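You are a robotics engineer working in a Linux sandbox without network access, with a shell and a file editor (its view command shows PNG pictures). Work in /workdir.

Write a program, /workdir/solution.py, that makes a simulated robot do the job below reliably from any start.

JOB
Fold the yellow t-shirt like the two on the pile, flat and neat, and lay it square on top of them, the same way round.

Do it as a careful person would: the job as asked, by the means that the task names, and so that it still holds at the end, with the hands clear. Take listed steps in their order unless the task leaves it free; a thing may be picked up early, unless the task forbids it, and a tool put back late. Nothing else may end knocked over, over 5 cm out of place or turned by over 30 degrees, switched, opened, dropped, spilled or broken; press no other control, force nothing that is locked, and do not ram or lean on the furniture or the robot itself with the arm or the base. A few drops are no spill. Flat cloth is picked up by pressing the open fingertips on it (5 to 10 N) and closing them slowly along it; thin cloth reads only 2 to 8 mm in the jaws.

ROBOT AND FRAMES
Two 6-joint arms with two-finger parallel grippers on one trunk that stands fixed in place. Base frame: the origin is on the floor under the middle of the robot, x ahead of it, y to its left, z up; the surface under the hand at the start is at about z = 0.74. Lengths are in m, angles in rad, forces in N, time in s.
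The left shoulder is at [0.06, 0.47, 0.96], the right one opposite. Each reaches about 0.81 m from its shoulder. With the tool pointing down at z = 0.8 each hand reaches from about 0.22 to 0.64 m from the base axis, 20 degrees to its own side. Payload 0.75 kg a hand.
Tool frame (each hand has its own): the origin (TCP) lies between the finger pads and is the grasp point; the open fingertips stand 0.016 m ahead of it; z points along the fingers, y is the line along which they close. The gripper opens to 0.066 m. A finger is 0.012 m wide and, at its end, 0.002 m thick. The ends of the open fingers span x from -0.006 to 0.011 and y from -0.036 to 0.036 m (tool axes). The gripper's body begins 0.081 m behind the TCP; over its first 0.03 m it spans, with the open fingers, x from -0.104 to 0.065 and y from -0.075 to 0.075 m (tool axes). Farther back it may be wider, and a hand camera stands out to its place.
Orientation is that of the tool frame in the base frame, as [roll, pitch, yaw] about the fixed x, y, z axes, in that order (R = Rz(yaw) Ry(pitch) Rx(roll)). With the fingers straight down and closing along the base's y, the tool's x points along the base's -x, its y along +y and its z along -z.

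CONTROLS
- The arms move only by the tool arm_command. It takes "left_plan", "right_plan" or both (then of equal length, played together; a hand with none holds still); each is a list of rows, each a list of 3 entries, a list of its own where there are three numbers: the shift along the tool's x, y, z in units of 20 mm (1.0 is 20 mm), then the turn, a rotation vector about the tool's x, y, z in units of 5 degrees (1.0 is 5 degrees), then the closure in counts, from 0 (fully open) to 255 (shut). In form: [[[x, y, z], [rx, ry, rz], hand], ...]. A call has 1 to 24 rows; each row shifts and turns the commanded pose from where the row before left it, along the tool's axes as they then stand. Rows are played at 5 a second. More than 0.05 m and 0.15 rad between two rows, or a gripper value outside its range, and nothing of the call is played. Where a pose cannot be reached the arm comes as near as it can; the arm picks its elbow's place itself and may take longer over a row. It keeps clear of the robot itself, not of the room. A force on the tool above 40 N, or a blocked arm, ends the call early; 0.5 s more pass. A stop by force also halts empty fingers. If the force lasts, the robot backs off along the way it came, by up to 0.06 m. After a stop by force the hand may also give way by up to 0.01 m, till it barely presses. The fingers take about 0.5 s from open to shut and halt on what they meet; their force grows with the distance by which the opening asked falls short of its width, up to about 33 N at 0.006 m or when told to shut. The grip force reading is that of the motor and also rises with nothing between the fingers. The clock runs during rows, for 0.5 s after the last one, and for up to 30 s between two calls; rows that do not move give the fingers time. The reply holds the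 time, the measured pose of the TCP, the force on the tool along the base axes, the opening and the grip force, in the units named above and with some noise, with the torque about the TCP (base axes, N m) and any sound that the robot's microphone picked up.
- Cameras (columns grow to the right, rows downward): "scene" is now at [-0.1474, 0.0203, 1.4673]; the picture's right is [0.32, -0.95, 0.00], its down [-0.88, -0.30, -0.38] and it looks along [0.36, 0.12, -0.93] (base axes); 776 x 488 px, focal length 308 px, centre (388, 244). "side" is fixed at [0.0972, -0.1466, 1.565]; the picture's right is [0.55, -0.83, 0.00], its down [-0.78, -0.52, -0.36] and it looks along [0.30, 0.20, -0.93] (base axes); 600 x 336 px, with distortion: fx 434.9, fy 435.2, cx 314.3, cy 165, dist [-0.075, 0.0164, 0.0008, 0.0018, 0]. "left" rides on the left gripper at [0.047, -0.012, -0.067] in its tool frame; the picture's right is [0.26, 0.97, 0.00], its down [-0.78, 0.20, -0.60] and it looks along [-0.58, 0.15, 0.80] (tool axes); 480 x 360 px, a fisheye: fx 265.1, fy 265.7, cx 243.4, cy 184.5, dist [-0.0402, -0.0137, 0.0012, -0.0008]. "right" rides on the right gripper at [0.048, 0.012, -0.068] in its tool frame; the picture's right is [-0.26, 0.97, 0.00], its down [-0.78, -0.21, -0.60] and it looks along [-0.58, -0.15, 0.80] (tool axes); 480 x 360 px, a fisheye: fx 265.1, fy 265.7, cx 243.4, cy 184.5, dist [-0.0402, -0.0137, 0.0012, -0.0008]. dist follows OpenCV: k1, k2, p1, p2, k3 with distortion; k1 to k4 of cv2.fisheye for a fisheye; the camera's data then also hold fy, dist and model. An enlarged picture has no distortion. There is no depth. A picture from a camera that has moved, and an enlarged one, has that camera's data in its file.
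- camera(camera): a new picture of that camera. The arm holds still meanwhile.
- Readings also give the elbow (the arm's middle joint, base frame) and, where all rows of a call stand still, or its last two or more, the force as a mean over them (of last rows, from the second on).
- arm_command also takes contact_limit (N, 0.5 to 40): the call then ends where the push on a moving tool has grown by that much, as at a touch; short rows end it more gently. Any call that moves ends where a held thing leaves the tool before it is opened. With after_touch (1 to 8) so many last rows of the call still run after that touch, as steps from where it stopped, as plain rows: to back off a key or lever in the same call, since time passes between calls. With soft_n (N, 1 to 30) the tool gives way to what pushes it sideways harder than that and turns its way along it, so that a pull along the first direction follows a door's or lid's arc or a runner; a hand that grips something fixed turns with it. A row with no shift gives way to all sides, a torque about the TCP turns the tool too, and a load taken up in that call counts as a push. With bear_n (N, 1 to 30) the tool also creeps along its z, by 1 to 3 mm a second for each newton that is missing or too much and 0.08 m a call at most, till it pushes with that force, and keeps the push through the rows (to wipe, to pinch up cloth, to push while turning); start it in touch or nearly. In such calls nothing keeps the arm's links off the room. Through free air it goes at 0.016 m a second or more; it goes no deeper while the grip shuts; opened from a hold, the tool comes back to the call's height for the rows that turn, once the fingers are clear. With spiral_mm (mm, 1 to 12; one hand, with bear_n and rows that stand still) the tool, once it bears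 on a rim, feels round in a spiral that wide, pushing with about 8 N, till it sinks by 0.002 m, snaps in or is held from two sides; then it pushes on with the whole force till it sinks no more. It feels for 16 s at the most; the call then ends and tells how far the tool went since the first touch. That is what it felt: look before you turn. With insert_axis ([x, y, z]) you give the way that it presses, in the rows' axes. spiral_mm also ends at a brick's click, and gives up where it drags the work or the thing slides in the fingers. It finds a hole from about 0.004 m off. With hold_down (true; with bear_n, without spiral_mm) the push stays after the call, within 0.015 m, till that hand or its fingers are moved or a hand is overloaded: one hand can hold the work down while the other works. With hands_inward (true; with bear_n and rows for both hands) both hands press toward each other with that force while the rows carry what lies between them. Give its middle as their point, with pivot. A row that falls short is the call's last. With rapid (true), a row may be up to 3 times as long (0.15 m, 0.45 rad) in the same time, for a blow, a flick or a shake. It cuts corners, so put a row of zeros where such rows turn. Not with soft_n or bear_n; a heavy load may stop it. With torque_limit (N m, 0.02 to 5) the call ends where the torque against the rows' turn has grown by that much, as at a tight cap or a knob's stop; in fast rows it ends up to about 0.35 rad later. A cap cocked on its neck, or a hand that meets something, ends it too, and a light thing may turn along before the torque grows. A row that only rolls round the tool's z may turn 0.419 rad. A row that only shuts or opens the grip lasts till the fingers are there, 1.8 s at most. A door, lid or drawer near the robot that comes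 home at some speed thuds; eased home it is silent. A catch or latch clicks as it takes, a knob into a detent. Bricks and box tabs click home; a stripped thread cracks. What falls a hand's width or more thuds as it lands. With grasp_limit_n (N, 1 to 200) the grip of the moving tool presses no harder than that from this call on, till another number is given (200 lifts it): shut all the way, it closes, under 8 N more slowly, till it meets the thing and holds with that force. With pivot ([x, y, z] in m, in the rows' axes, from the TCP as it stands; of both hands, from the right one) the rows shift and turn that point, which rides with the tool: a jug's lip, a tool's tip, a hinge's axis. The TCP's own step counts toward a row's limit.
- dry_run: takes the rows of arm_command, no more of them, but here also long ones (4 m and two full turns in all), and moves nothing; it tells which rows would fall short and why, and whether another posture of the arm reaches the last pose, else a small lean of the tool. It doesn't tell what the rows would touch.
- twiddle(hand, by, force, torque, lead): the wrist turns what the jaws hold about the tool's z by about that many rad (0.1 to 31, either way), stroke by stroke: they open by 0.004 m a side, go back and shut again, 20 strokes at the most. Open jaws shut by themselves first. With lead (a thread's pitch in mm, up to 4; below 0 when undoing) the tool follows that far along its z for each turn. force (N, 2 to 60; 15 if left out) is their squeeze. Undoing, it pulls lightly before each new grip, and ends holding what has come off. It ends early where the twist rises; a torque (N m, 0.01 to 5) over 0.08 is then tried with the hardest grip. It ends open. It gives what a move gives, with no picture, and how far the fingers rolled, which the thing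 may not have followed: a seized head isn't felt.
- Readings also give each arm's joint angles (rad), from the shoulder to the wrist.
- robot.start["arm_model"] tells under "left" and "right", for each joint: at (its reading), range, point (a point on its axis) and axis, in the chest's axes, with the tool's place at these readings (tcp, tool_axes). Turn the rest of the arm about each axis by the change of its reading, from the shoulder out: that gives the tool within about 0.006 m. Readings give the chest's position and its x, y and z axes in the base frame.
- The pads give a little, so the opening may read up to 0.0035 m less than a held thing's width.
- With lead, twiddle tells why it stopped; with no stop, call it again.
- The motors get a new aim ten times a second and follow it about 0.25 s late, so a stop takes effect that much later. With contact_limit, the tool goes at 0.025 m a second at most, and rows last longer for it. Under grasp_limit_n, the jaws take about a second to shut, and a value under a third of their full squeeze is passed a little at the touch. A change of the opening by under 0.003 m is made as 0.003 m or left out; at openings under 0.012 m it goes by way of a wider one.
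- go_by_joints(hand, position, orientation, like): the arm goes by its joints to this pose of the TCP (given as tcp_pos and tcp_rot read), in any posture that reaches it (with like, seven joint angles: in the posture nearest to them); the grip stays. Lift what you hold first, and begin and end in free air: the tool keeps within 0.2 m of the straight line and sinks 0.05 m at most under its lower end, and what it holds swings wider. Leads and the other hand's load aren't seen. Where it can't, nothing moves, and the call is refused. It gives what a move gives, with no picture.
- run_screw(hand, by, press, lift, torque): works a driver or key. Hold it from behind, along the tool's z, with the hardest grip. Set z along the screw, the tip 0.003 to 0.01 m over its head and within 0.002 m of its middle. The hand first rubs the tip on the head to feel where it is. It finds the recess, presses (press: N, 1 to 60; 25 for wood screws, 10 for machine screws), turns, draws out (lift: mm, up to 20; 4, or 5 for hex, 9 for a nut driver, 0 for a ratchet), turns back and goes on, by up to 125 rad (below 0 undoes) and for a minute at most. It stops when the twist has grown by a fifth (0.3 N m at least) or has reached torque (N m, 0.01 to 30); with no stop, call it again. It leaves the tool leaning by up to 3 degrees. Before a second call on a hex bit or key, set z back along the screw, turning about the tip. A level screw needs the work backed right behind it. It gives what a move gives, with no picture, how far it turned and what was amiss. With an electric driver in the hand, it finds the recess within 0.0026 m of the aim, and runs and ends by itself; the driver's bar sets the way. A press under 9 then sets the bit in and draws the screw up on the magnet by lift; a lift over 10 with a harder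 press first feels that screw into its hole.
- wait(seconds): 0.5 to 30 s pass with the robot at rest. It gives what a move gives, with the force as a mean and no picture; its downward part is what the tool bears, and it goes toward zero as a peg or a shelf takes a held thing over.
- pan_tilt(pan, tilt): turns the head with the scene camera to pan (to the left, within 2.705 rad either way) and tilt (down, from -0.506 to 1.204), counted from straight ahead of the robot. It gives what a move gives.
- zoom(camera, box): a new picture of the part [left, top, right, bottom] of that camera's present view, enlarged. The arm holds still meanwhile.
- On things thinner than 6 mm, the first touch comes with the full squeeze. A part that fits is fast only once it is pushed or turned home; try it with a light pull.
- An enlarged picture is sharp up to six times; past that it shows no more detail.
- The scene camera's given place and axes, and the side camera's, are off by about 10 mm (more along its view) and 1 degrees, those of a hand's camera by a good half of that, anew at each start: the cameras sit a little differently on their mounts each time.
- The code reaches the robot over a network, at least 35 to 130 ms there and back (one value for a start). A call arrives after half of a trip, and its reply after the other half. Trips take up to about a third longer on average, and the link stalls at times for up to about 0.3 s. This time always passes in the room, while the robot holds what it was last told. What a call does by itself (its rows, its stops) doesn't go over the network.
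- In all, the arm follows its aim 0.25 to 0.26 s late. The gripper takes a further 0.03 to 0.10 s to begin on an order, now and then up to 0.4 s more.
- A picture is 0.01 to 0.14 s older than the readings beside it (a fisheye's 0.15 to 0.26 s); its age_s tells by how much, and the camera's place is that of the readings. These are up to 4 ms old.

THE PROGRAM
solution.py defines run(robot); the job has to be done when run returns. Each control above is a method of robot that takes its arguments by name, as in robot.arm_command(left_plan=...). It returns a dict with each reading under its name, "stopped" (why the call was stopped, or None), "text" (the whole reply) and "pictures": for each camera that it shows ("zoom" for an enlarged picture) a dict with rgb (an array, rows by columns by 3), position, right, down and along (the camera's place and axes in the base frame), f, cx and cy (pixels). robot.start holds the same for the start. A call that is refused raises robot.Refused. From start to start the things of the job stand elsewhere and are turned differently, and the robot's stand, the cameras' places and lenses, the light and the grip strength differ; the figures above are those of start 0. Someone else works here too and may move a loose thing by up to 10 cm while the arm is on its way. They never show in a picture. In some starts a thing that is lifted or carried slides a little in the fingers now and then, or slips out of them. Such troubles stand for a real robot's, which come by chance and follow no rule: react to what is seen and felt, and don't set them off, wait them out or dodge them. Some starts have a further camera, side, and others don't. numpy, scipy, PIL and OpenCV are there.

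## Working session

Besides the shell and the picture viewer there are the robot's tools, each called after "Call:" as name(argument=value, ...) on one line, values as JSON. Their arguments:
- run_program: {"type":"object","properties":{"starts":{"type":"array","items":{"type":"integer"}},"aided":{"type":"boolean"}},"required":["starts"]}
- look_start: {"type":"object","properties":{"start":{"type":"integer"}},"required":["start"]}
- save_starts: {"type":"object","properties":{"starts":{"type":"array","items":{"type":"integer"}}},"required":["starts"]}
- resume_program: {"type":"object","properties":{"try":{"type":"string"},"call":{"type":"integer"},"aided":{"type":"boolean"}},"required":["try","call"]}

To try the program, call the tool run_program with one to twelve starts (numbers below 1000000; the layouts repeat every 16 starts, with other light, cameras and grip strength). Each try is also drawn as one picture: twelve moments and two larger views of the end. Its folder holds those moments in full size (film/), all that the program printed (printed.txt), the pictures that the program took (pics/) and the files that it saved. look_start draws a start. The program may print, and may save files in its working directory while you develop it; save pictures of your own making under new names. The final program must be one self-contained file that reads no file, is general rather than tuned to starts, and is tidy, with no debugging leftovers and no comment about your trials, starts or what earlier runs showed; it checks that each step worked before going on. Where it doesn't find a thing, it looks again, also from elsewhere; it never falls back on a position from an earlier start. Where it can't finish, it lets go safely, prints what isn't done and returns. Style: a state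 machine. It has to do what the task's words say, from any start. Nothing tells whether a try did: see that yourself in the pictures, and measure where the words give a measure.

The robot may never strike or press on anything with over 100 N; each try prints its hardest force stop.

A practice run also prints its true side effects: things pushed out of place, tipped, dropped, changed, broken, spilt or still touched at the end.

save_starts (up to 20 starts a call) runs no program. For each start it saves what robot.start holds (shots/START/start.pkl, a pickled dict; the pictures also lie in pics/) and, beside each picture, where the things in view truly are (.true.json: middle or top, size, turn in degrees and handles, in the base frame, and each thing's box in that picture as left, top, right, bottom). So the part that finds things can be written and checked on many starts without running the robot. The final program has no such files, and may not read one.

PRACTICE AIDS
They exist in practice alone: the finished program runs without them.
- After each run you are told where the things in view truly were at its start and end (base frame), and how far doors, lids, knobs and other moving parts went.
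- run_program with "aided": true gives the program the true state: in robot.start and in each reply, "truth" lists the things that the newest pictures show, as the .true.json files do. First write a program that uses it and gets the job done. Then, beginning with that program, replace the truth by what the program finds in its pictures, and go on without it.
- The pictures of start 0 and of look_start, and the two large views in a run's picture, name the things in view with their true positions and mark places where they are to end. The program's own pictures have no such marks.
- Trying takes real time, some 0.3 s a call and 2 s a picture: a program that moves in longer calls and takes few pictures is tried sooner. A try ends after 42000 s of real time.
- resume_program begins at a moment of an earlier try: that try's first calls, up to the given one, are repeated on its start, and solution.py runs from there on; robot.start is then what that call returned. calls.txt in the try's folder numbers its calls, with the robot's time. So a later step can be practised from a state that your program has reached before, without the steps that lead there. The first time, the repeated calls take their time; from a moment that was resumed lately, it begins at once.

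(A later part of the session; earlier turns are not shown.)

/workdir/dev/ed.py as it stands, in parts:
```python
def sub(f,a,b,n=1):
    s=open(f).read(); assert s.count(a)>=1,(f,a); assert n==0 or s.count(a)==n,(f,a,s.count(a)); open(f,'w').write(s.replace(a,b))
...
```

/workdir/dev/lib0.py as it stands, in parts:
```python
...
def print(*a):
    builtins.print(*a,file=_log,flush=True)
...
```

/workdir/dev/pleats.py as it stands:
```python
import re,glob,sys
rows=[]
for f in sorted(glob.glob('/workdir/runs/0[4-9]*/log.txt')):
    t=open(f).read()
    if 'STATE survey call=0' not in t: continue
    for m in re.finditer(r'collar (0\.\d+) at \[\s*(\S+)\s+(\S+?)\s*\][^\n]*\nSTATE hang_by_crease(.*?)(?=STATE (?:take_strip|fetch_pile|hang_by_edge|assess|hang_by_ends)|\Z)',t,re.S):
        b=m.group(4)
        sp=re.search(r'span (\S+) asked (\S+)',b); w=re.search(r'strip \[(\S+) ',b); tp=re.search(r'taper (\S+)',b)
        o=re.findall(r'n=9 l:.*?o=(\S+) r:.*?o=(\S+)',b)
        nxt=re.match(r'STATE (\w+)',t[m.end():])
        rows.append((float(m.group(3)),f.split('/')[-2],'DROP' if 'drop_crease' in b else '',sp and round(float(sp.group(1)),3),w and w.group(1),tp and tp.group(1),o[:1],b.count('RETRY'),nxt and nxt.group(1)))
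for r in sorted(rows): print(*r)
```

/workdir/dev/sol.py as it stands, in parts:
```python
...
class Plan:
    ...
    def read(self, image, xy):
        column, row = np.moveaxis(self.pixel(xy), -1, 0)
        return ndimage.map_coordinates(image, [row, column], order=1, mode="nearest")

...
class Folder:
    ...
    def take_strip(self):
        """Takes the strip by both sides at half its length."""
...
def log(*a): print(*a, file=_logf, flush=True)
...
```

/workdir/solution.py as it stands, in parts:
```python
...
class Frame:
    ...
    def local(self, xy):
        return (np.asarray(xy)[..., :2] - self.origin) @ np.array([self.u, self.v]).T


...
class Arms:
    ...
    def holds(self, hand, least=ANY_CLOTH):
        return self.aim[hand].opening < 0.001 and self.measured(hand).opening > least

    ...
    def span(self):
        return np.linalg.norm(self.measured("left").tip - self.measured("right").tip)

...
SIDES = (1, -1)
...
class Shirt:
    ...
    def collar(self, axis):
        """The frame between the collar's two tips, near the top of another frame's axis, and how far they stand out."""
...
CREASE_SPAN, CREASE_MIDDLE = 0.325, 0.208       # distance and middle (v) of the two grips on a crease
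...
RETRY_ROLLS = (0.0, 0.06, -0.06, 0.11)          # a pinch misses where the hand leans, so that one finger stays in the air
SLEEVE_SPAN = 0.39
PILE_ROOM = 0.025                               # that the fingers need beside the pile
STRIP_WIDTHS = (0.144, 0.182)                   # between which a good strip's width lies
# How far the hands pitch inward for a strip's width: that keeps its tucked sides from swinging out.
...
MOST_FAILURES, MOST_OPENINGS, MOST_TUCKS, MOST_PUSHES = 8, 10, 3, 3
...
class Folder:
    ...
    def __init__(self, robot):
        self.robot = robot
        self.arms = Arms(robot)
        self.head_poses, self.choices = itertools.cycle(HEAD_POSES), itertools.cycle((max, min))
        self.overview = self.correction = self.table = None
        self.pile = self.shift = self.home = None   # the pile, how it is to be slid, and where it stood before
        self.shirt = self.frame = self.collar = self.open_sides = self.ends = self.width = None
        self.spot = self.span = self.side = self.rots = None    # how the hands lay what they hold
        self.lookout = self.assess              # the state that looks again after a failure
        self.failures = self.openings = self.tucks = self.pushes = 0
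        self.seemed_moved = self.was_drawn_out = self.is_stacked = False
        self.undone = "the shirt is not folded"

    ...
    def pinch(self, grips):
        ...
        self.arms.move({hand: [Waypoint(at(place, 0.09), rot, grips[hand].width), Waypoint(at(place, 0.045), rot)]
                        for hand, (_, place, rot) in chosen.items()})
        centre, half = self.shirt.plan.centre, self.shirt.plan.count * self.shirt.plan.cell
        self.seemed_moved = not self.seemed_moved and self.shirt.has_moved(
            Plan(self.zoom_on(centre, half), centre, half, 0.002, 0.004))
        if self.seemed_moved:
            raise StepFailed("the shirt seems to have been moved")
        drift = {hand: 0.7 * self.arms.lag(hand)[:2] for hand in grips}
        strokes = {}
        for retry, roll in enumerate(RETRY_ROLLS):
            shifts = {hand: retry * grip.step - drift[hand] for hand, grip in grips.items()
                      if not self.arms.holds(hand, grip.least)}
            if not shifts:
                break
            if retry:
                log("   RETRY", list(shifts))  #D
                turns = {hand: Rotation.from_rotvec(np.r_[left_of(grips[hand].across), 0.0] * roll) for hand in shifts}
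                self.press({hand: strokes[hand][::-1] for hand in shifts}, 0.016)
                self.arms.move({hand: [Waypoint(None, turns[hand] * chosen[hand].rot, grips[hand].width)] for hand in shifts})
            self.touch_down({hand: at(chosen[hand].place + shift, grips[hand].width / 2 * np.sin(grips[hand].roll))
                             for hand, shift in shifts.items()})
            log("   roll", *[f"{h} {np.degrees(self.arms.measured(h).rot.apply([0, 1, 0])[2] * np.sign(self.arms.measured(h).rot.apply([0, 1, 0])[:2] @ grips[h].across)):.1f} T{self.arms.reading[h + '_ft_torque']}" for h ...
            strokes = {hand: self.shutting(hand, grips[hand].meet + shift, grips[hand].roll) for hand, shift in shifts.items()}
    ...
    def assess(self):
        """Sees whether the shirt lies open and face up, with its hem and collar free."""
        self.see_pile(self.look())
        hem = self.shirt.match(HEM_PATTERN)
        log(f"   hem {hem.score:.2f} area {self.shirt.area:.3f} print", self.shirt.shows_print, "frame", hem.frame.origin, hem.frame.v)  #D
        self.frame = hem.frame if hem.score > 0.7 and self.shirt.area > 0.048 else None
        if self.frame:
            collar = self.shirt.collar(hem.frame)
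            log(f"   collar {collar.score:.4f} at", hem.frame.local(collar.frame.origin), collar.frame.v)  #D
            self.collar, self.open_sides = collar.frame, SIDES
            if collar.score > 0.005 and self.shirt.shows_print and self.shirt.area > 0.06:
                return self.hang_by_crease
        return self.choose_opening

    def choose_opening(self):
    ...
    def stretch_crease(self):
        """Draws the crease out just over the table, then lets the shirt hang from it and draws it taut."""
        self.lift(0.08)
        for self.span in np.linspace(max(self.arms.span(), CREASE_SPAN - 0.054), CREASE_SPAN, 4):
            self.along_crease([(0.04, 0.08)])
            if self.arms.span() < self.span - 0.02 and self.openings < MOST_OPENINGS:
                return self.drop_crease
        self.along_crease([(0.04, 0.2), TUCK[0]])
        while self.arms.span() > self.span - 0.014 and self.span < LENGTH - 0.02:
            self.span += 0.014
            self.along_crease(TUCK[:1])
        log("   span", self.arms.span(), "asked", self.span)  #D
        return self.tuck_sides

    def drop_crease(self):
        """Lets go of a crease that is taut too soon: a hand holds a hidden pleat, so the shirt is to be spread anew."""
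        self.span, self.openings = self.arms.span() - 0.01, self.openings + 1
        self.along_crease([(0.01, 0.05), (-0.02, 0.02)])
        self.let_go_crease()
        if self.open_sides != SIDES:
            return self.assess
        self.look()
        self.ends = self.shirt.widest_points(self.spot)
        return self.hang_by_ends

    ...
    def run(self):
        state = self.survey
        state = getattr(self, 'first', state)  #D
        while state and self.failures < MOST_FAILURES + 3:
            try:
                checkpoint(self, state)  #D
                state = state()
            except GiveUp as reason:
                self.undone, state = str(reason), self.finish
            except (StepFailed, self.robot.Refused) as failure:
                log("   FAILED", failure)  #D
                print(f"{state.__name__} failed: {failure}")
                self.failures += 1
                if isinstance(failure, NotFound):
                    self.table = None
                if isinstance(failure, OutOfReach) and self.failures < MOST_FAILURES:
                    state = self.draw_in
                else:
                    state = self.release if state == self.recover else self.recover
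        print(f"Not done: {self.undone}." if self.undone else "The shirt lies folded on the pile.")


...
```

```bash
cd /workdir; sed -i 's/sorted(rows)/sorted(rows,key=lambda r:r[0])/' dev/pleats.py; python3 dev/pleats.py | awk '$1>0.085 || $1<0.04 || /DROP/' ; python3 - <<'E'
import cv2,numpy as np,glob
fs=sorted(glob.glob('runs/074_start199/v0[2-9]*.jpg'))
ims=[cv2.resize(cv2.imread(f),(480,480)) for f in fs]
for f,i in zip(fs,ims): cv2.putText(i,f.split('/')[-1],(5,20),0,.6,(255,0,0),2)
while len(ims)%4: ims.append(ims[0]*0)
cv2.imwrite('tmp/a.jpg',np.vstack([np.hstack(ims[i:i+4]) for i in range(0,len(ims),4)]))
E
```

```text
0.036 069_start184  0.349 0.172 0.023 [('3.5', '3.2')] 0 take_strip
0.081 069_start183 DROP None None None [('4.4', '2.3')] 1 assess
0.087 069_start176  0.352 0.167 0.006 [('2.9', '2.9')] 0 take_strip
0.09 060_start160  None None None [('4.2', '4.4')] 0 assess
0.09 064_start172  0.339 0.157 0.004 [('3.2', '0.0')] 2 fetch_pile
0.09 069_start180  0.337 0.17 0.009 [('3.7', '4.1')] 0 take_strip
0.091 042_start129  0.332 0.154 None [('0.0', '3.1')] 1 hang_by_edge
0.091 074_start192  0.351 0.171 0.017 [('4.1', '3.7')] 0 take_strip
0.092 042_start128  0.349 0.164 None [('3.5', '3.1')] 0 take_strip
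0.092 054_start148  0.346 0.159 0.012 [('3.3', '3.3')] 0 hang_by_edge
0.093 060_start163  0.334 0.146 0.010 [('3.0', '3.7')] 0 take_strip
0.093 064_start171  0.345 0.162 0.015 [('3.2', '3.2')] 0 fetch_pile
0.096 042_start131  0.337 0.172 None [('3.1', '3.1')] 0 take_strip
0.097 042_start126  0.336 0.152 None [('4.5', '2.9')] 0 take_strip
0.097 042_start130  0.336 0.168 None [('3.3', '3.0')] 0 take_strip
0.098 064_start174  0.339 0.158 0.009 [('2.9', '2.9')] 0 take_strip
0.098 069_start187  0.338 0.17 0.008 [('3.5', '3.1')] 0 fetch_pile
0.101 054_start141  0.35 0.173 0.023 [('4.3', '3.7')] 0 hang_by_edge
0.103 074_start196  0.335 0.159 0.013 [('3.5', '3.2')] 0 take_strip
0.109 042_start125  0.339 0.162 None [('3.4', '4.0')] 0 take_strip
0.11 054_start140  0.338 0.173 0.026 [('3.5', '1.9')] 0 fetch_pile
0.11 060_start158  0.338 0.161 0.007 [('3.6', '4.2')] 0 take_strip
0.112 064_start175  0.338 0.155 0.011 [('4.4', '3.0')] 0 take_strip
0.114 054_start147  0.336 0.159 0.015 [('3.1', '4.5')] 0 hang_by_edge
0.121 060_start159  0.345 0.164 0.010 [('4.2', '3.0')] 0 take_strip
0.121 074_start190 DROP None None None [('5.5', '3.4')] 0 hang_by_ends
0.122 042_start127  0.333 0.178 None [('3.6', '3.2')] 0 take_strip
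0.123 042_start123  0.334 0.159 None [('4.3', '3.8')] 0 fetch_pile
0.125 042_start124  0.347 0.177 None [('4.1', '1.9')] 0 fetch_pile
0.126 054_start143  0.337 0.169 0.018 [('4.7', '3.1')] 0 take_strip
0.127 074_start190 DROP None None None [('4.3', '2.9')] 0 hang_by_ends
0.139 074_start190  None None None [] 0 None
0.139 074_start191  0.348 0.168 0.013 [('4.0', '4.0')] 0 take_strip
0.164 054_start142  None None None [] 0 None
0.165 054_start142  None None None [] 0 assess
0.165 054_start142  None None None [] 0 assess
0.165 054_start142  None None None [] 0 assess
0.165 054_start142  None None None [] 0 assess
0.165 054_start142  None None None [] 0 assess
0.165 054_start142  None None None [] 0 assess
0.165 054_start142  None None None [] 0 assess
```

View /workdir/tmp/a.jpg

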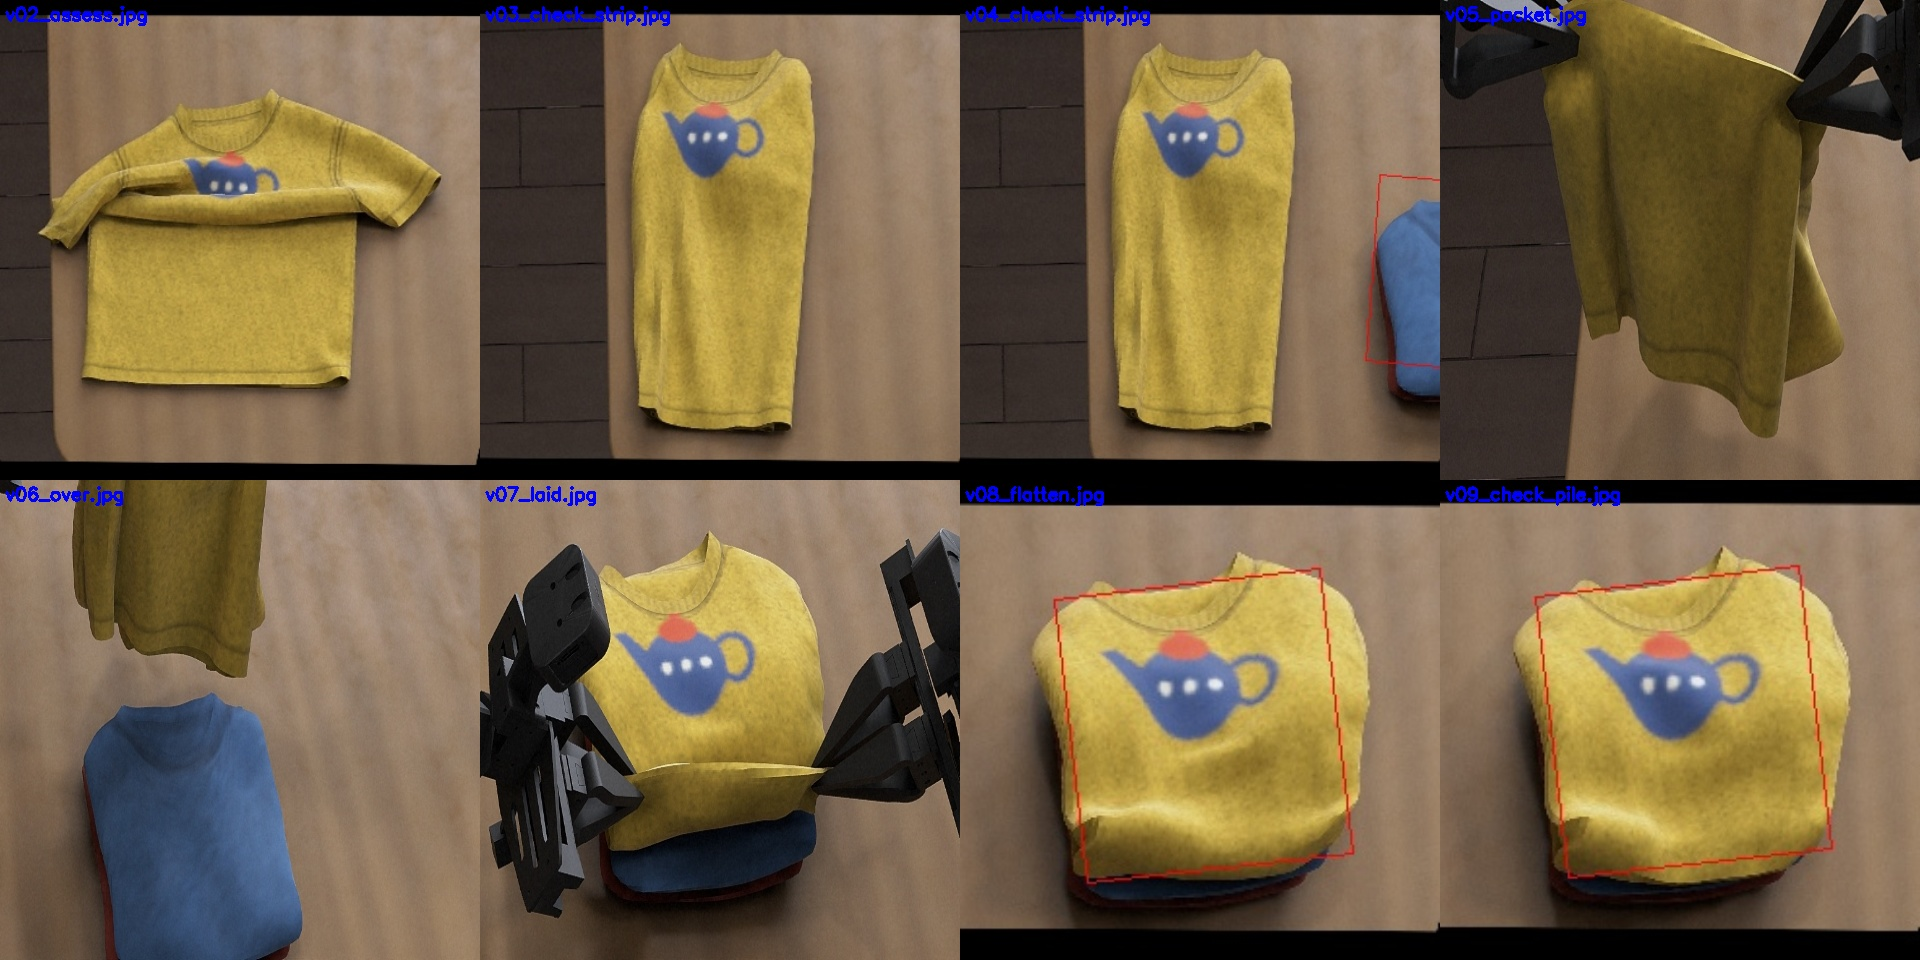

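```bash
cd /workdir; cat > dev/folds.py <<'E'
import re,glob,sys
for f in sorted(glob.glob('/workdir/runs/0[5-9]*/log.txt')):
    t=open(f).read()
    if 'STATE survey call=0' not in t: continue
    m=re.search(r'STATE take_strip(.*?)(?=STATE|\Z)',t,re.S)
    if not m: continue
    b=m.group(1); seq={'l':[],'r':[]}
    for l in b.splitlines():
        if re.search(r' n=9 ',l):
            for h,o in re.findall(r'([lr]):\[.*?o=(\S+)',l):
                if float(o)<20: seq[h].append(o)
    w=re.findall(r'strip \[(\S+) ',t)[-1]
    side=re.findall(r'pinch left meet \[\s*(\S+)\s+(\S+?)\s*\].*?right meet \[\s*(\S+)\s+(\S+?)\s*\]',t.split('STATE hang_by_crease')[-1])[0]
    fr=re.findall(r'hem \S+ area \S+ print True frame \[\s*(\S+)\s+(\S+?)\s*\]',t)[-1]
    held='L' if float(side[1])>float(fr[1]) else 'R'
    sp=re.findall(r'span (\S+) asked',t)[-1][:5]
    r=re.search(r'result size \[\s*(\S+)\s+(\S+?)\s*\].*out (\S+)',t)
    y=re.search(r'pinch left meet \[\s*(\S+)\s+(\S+?)\s*\]',b)
    print(f.split('/')[-2][:3],f.split('/')[-2][-3:],'held',held,'span',sp,'w',w,'at',y.groups(),'L',*seq['l'],'R',*seq['r'],'|',r and r.groups())
E
python3 dev/folds.py
```

```text
054 140 held R span 0.338 w 0.172 at ('0.463', '0.163') L 3.8 4.5 R 3.8 3.8 5.1 | None
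054 141 held R span 0.350 w 0.169 at ('0.458', '0.155') L 5.0 R 6.2 | ('0.025', '0.016', '0.009')
054 143 held R span 0.337 w 0.169 at ('0.464', '0.159') L 6.2 R 6.6 | ('-0.002', '0.017', '0.007')
054 146 held R span 0.334 w 0.164 at ('0.472', '0.177') L 6.7 R 6.7 | ('0.013', '-0.', '0.008')
054 147 held R span 0.338 w 0.167 at ('0.469', '0.167') L 4.5 R 3.1 3.4 4.2 | ('0.011', '0.026', '0.008')
054 149 held L span 0.331 w 0.157 at ('0.467', '0.103') L 8.1 R 5.3 | ('0.003', '0.008', '0.004')
054 150 held R span 0.338 w 0.17 at ('0.449', '0.166') L 6.7 R 6.3 | ('0.029', '0.016', '0.009')
060 153 held R span 0.346 w 0.17 at ('0.447', '0.166') L 5.9 R 5.9 | ('0.012', '0.013', '0.009')
060 155 held R span 0.333 w 0.172 at ('0.452', '0.156') L 7.0 R 4.8 | ('0.033', '0.014', '0.005')
060 156 held R span 0.347 w 0.154 at ('0.441', '0.138') L 7.0 R 6.4 | ('-0.001', '0.008', '0.004')
060 158 held R span 0.337 w 0.161 at ('0.458', '0.161') L 6.2 R 6.7 | ('-0.', '0.006', '0.005')
060 159 held R span 0.345 w 0.164 at ('0.43', '0.157') L 6.1 R 6.8 | ('0.007', '0.01', '0.008')
060 162 held R span 0.347 w 0.173 at ('0.482', '0.181') L 5.0 R 5.3 | ('0.026', '-0.007', '0.011')
060 163 held R span 0.334 w 0.146 at ('0.454', '0.146') L 6.7 R 5.1 | ('0.008', '0.017', '0.008')
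064 164 held R span 0.336 w 0.152 at ('0.464', '0.15') L 6.7 R 6.5 | ('-0.002', '0.018', '0.004')
064 165 held L span 0.322 w 0.161 at ('0.466', '0.111') L 6.8 R 5.1 5.4 | ('0.005', '0.012', '0.005')
064 166 held R span 0.338 w 0.145 at ('0.443', '0.161') L 6.8 R 7.0 | ('-0.004', '0.02', '0.004')
064 167 held L span 0.322 w 0.16 at ('0.484', '0.135') L 6.5 R 4.9 5.0 7.6 | ('0.011', '0.013', '0.005')
064 168 held R span 0.344 w 0.152 at ('0.461', '0.146') L 6.5 R 6.5 | ('-0.002', '0.005', '0.006')
064 169 held R span 0.338 w 0.152 at ('0.463', '0.154') L 5.2 6.4 R 5.6 | ('-0.011', '0.017', '0.006')
064 171 held R span 0.344 w 0.162 at ('0.464', '0.153') L 6.3 R 6.3 | ('0.001', '0.01', '0.004')
064 172 held R span 0.338 w 0.157 at ('0.432', '0.144') L 7.0 R 6.2 | ('-0.007', '0.012', '0.006')
064 173 held R span 0.344 w 0.152 at ('0.443', '0.144') L 6.1 R 4.8 4.9 6.1 | ('0.005', '0.019', '0.010')
064 174 held R span 0.338 w 0.158 at ('0.448', '0.161') L 6.2 R 6.8 | ('0.018', '0.003', '0.006')
064 175 held R span 0.338 w 0.155 at ('0.453', '0.17') L 6.7 R 6.3 | ('0.004', '0.014', '0.008')
069 176 held R span 0.351 w 0.167 at ('0.453', '0.16') L 6.5 R 5.5 | ('0.018', '0.014', '0.006')
069 177 held L span 0.338 w 0.166 at ('0.461', '0.113') L 5.3 R 5.7 | ('-0.011', '0.002', '0.009')
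069 178 held R span 0.336 w 0.166 at ('0.474', '0.174') L 7.0 R 6.7 | ('0.015', '0.009', '0.008')
069 180 held R span 0.336 w 0.17 at ('0.448', '0.171') L 5.6 R 7.0 | ('0.017', '0.019', '0.007')
069 181 held R span 0.348 w 0.164 at ('0.437', '0.156') L 5.1 5.3 R 5.1 6.9 | ('0.014', '0.01', '0.008')
069 182 held R span 0.349 w 0.173 at ('0.464', '0.168') L 6.5 R 6.2 | ('0.027', '0.015', '0.008')
069 184 held R span 0.349 w 0.172 at ('0.436', '0.158') L 5.0 6.5 R 5.7 | ('-0.001', '0.01', '0.004')
069 185 held R span 0.336 w 0.172 at ('0.456', '0.174') L 6.0 R 6.7 | ('0.019', '0.015', '0.009')
069 187 held R span 0.338 w 0.17 at ('0.437', '0.17') L 7.2 R 7.4 | ('0.02', '0.014', '0.007')
074 188 held R span 0.347 w 0.157 at ('0.417', '0.141') L 5.3 R 5.0 5.8 | None
074 189 held R span 0.346 w 0.153 at ('0.429', '0.147') L 6.4 R 5.1 5.4 | ('0.009', '0.019', '0.007')
074 191 held R span 0.347 w 0.168 at ('0.454', '0.18') L 6.8 R 6.8 | ('0.011', '0.014', '0.006')
074 192 held R span 0.351 w 0.171 at ('0.454', '0.157') L 6.3 R 4.4 4.8 5.9 | ('0.014', '0.014', '0.009')
074 193 held L span 0.346 w 0.16 at ('0.464', '0.107') L 6.5 R 4.9 5.3 | ('-0.005', '0.009', '0.012')
074 194 held R span 0.349 w 0.163 at ('0.465', '0.185') L 6.2 R 5.1 6.2 | ('0.006', '0.009', '0.006')
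074 195 held R span 0.349 w 0.148 at ('0.435', '0.153') L 6.5 R 6.1 | ('-0.006', '0.019', '0.006')
074 196 held R span 0.335 w 0.159 at ('0.442', '0.167') L 6.1 R 5.2 6.4 | ('0.006', '0.009', '0.009')
074 197 held R span 0.338 w 0.153 at ('0.451', '0.152') L 7.0 R 5.0 5.3 | ('0.014', '0.01', '0.006')
074 198 held R span 0.345 w 0.154 at ('0.457', '0.152') L 7.2 R 6.7 | ('-0.004', '0.016', '0.006')
074 199 held L span 0.318 w 0.174 at ('0.473', '0.148') L 6.2 R 4.7 4.3 4.7 5.1 | ('0.028', '0.012', '0.009')
```

```bash
cd /workdir/dev; cat > /tmp/e1.py <<'E'
from ed import *
sub(M,'''        strokes = {}
        for retry, roll in enumerate(RETRY_ROLLS):
            shifts = {hand: retry * grip.step - drift[hand] for hand, grip in grips.items()
                      if not self.arms.holds(hand, grip.least)}
            if not shifts:
                break
''','''        strokes = dict.fromkeys(grips)
        for retry, roll in enumerate(RETRY_ROLLS):
            shifts = {hand: retry * grips[hand].step - drift[hand] for hand in strokes
                      if not self.arms.holds(hand, grips[hand].least)}
            if not shifts:
                break
''')
sub(M,'''        for self.span in np.linspace(max(self.arms.span(), CREASE_SPAN - 0.054), CREASE_SPAN, 4):
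            self.along_crease''','''        for span in np.linspace(max(self.arms.span(), CREASE_SPAN - 0.054), CREASE_SPAN, 4):
            self.span = span
            self.along_crease''')
sub(M,"if self.arms.span() < self.span - 0.02 and self.openings < MOST_OPENINGS:\n                return self.drop_crease","if self.arms.span() < span - 0.02 and self.openings < MOST_OPENINGS:\n                return self.drop_crease")
sub(M,"STRIP_WIDTHS = (0.144, 0.182) ","STRIP_WIDTHS = (0.142, 0.171) ")
sub(M,"PILE_ROOM = 0.025 ","DEEP_PLEAT = 0.095                              # so much shorter, a laid shirt may hide a pleat under its shoulders\nPILE_ROOM = 0.025 ")
sub(M,"self.seemed_moved = self.was_drawn_out = self.is_stacked = False","self.seemed_moved = self.was_drawn_out = self.held_pleat = self.is_stacked = False")
sub(M,'''            self.collar, self.open_sides = collar.frame, SIDES
            if collar.score''','''            self.collar, self.open_sides = collar.frame, SIDES
            if self.held_pleat and hem.frame.local(collar.frame.origin)[1] > DEEP_PLEAT:
                self.held_pleat = False
                return self.hang_by_hem
            if collar.score''')
sub(M,"self.span, self.openings = self.arms.span() - 0.01, self.openings + 1","self.span, self.openings, self.held_pleat = self.arms.span() - 0.01, self.openings + 1, True")
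sub(M,"            except (StepFailed, self.robot.Refused) as failure:\n                log(\"   FAILED\", failure)  #D\n","            except Exception as failure:        # whatever it was, the hands have to let go safely\n                log(\"   FAILED\", failure, '' if isinstance(failure, StepFailed) else __import__('traceback').format_exc())  #D\n")
E
PYTHONPATH=. python3 /tmp/e1.py; cat build.py; python3 build.py final; awk 'length>120{print FILENAME":"FNR": "length}' ../solution.py | wc -l;  awk 'length>120{print FNR": "$0}' ../solution.py; cat src/c_scene.py
```

```text
"""build.py final | dev [extra.py]  -> solution.py ;  lib -> dev/sol.py"""
import sys,glob,re
mode=sys.argv[1]
parts=[open(f).read() for f in sorted(glob.glob('/workdir/dev/src/[a-y]*.py'))]
src='\n\n'.join(parts)
if mode=='final':
    src=''.join(l for l in src.splitlines(True) if not l.rstrip().endswith('#D'))
else:
    src+='\n\n'+open('/workdir/dev/src/z_debug.py').read()
    for f in sys.argv[2:]: src+='\n\n'+open(f).read()
compile(src,'solution.py','exec')
open('/workdir/dev/sol.py' if mode=='lib' else '/workdir/solution.py','w').write(src)
19
347:                 self.aim[hand] = reached if reached.opening > 0.009 else reached._replace(opening=self.aim[hand].opening)
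694:         near = np.flatnonzero((points[:, 1] < points[np.abs(points[:, 0]) < 0.07, 1].min() + 0.03) & (np.abs(points[:, 0]) < 0.1))
697:         fits = (np.abs(apart[:, 0] - 2 * COLLAR_TIP) < 0.017) & (np.abs(apart[:, 1]) < 0.022) & (np.abs(middle[:, 0]) < 0.04)
1013: PRESS_FORCE, PRESS_DEPTHS = 12.0, (0.006, 0.011)  # how hard a pinching hand presses, and how far under the table it aims
1014: RETRY_ROLLS = (0.0, 0.06, -0.06, 0.11)          # a pinch misses where the hand leans, so that one finger stays in the air
1145:                 self.arms.move({hand: [Waypoint(None, turns[hand] * chosen[hand].rot, grips[hand].width)] for hand in shifts})
1148:             strokes = {hand: self.shutting(hand, grips[hand].meet + shift, grips[hand].roll) for hand, shift in shifts.items()}
1153:         """Lowers open fingers in small steps until each hand bears on the table; farther where it hangs over its aim."""
1169:         return [Waypoint(at(start[:2] + (meet - start[:2]) * share, level - sinking * share), None, opening * (1 - share))
1208:             routes[hand] = [Waypoint(at(self.spot.world([self.side * u, v]), height), self.rots[hand]) for u, height in own]
1213:         self.let_go({hand: unit(end * self.spot.v + 1.5 * self.side * self.spot.u) for hand, end in zip(self.rots, (-1, 1))})
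1237:         self.arms.move({hand: [Waypoint(beside(frame, 0.05, 0.2), halfway, 0.06), Waypoint(beside(frame, 0.05, 0.11), first),
1239:         self.arms.move({hand: [Waypoint(beside(frame, 0.04, 0.007))] + [Waypoint(beside(goal, 0.0, 0.007), last)] * 2}, 0.08)
1296:             self.ends = self.shirt.neighbouring_corners(next(self.choices)) if self.was_drawn_out else self.shirt.limb_ends()
1349:         places = [frame.world([side * HEM_GRIP, self.shirt.end_edge(frame, 1, side * HEM_GRIP) - 0.03]) for side in SIDES]
1350:         self.pinch(self.for_both([crease_grip(place, frame.v, -side * frame.u, 0.9) for place, side in zip(places, SIDES)]))
1363:         for hand, frame, end, station in ((collar_hand, self.collar, -1, 0.06), (hem_hand, self.frame, 1, LENGTH - 0.04)):
1529:         pats = [[Waypoint(at(frame.world([side * u, RIDGE]), PILE_HEIGHT + height), rot) for height in (0.07, 0.009, 0.009, 0.07)]
1612:                 self.arms.move({hand: [Waypoint(None, None, 0.032), Waypoint(tip), Waypoint(at(tip, max(tip[2] - TABLE_Z, 0.15)))]})
# ---------------------------------------------------------------- what lies on the table

def colour_logs(rgb, blur=0.8):
    return np.log(cv2.GaussianBlur(rgb.astype(np.float32), (0, 0), blur) + 8).transpose(2, 0, 1)


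def disc(radius):
    return cv2.getStructuringElement(cv2.MORPH_ELLIPSE, (2 * int(radius) + 1,) * 2)


def largest_contour(mask):
    contours = cv2.findContours(mask.astype(np.uint8), cv2.RETR_EXTERNAL, cv2.CHAIN_APPROX_NONE)[0]
    return max(contours, key=cv2.contourArea)[:, 0] if contours else np.zeros((0, 2), np.int32)


def area_of(outline):
    return cv2.contourArea(outline.astype(np.float32)) if len(outline) > 2 else 0.0


def find_table(plan, inside):
    """The corners of the table around a point: each side is the longest straight edge at which light wood ends."""
    _, green, blue = colour_logs(plan.rgb, 1.2)
    fall = np.dstack(np.gradient(3 * green - 2 * blue))
    edge = (np.linalg.norm(fall, axis=-1) > 0.06) & (green > np.percentile(green, 75) - 0.8)
    edge &= ndimage.binary_erosion(plan.rgb.any(-1) & (blue_mask(plan) == 0), disc(4))
    points, facing = plan.xy[edge] - inside, angle_of(fall[edge].T)
    turns, marks = np.radians(np.arange(360)), np.arange(0.05, 1.2, plan.cell)
    votes = [np.histogram(points[np.abs(wrap(facing - turn)) < 0.3] @ heading(turn), marks)[0] for turn in turns]
    votes = ndimage.convolve1d(votes, [1, 2, 2, 1], axis=1)
    first = votes.max(1).reshape(4, 90).sum(0).argmax()
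    normals, distances = [], []
    for near in (first + 90 * np.arange(4)[:, None] + np.arange(-3, 4)) % 360:
        best = near[votes[near].max(1).argmax()]
        normals.append(heading(turns[best]))
        distances.append(marks[votes[best].argmax() + 1 if votes[best].max() * plan.cell > 1.0 else -1])
    return inside + [np.linalg.solve([normals[i - 1], normals[i]], [distances[i - 1], distances[i]]) for i in range(4)]


def yellow_mask(plan):
    """What is yellower than the table around it, which turns yellowish in strong light; gaps in glare are closed."""
    red, green, blue = colour_logs(plan.rgb)
    yellow = 2 * green - red - blue
    small = cv2.resize(yellow, None, fx=plan.cell / 0.008, fy=plan.cell / 0.008, interpolation=cv2.INTER_AREA)
    bare = (small < 0.33) & (small > -0.02)
    for _ in range(3):
        weight = cv2.GaussianBlur(bare.astype(np.float32), (0, 0), 5)
        level = cv2.GaussianBlur(small * bare, (0, 0), 5) / (weight + 1e-3)
        bare &= small < level + 0.1
    excess = yellow - cv2.resize(level, yellow.shape[::-1])
    glare = plan.rgb[..., 1] > 248
    mask = cv2.morphologyEx((excess > np.where(glare, 0.17, 0.27)).astype(np.uint8), cv2.MORPH_OPEN, disc(1))
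    return mask | glare & cv2.morphologyEx(mask, cv2.MORPH_CLOSE, disc(0.015 / plan.cell))


def blue_mask(plan):
    red, _, blue = colour_logs(plan.rgb)
    return cv2.morphologyEx((blue - red > 0.12).astype(np.uint8), cv2.MORPH_OPEN, disc(1))


def resampled(outline, step=0.003):
    """A closed outline with evenly spaced points, running counter-clockwise."""
    if cv2.contourArea(outline.astype(np.float32), oriented=True) < 0:
        outline = outline[::-1]
    closed = ndimage.gaussian_filter1d(outline, 1.0, axis=0, mode="wrap")
    closed = np.vstack([closed, closed[:1]])
    run = np.r_[0, np.cumsum(np.linalg.norm(np.diff(closed, axis=0), axis=1))]
    marks = np.arange(0, run[-1], step)
    return np.stack([np.interp(marks, run, column) for column in closed.T], 1)


def outward_normals(outline, span=3):
    tangent = np.roll(outline, -span, axis=0) - np.roll(outline, span, axis=0)
    return np.stack([tangent[:, 1], -tangent[:, 0]], 1) / (np.linalg.norm(tangent, axis=1)[:, None] + 1e-9)


def true_outline(plan, outline, thickness):
    """A thick thing's outline without what its rounded edge hides behind it in a slanted view."""
    normals = outward_normals(outline, 5)
    slant = ((outline - plan.view.position[:2]) * normals).sum(1) / (plan.view.position[2] - TABLE_Z)
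    return outline - normals * (thickness / 2 * (np.hypot(1, slant) - 1))[:, None]


def extent_of(outline, frame):
    """The lowest and the highest (u, v) of an outline, without its small bumps."""
    return np.percentile(frame.local(outline), [6, 94], axis=0)


class Box:
    """The rectangle that a folded garment fills; its frame lies in the middle."""

    def __init__(self, outline, along):
        turns = angle_of(along) + np.radians(np.arange(-45, 45, 0.5))
        normals = outward_normals(outline, 6)
        bearings = np.arctan2(normals[:, 1], normals[:, 0])
        votes = np.exp(-(wrap(bearings - turns[:, None], np.pi / 2) / 0.15) ** 2).sum(1)
        frame = Frame(outline.mean(0), heading(turns[votes.argmax()]))
        low, high = extent_of(outline, frame)
        self.frame = Frame(frame.world((low + high) / 2), frame.v)
        self.size = high - low
        self.outline = outline

    def corners(self, margin=0.0):
        return self.frame.world(np.array([[-1, -1], [1, -1], [1, 1], [-1, 1]]) * (self.size / 2 + margin))


def find_pile(view, centre, half, cell):
    """The top shirt of the pile; its collar is at the end with cut corners and a seam on top."""
    plan = Plan(view, centre, half, cell, 0.75 * PILE_HEIGHT)
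    outline = plan.world(largest_contour(blue_mask(plan)))
    if not 0.022 < area_of(outline) < 0.055:
        return None
    outline = true_outline(plan, resampled(outline), PILE_HEIGHT / 2)
    box = Box(outline, [1, 0])
    green = colour_logs(plan.rgb, 0.0015 / cell)[1]
    seams = np.abs(cv2.Laplacian(green, -1))
    inner = plan.fill(box.corners(-0.02))
    gaps = cKDTree(outline).query(box.corners())[0]
    gaps = gaps + np.roll(gaps, -1)
    ends = (box.corners() + np.roll(box.corners(), -1, axis=0)) / 2
    lines = np.array([seams[inner & (np.linalg.norm(plan.xy - end, axis=-1) < 0.055)].mean() for end in ends])
    log("   pile ends", 1000 * gaps, lines / lines.mean())  #D
    return Box(outline, box.frame.origin - ends[(gaps * lines).argmax()])
```

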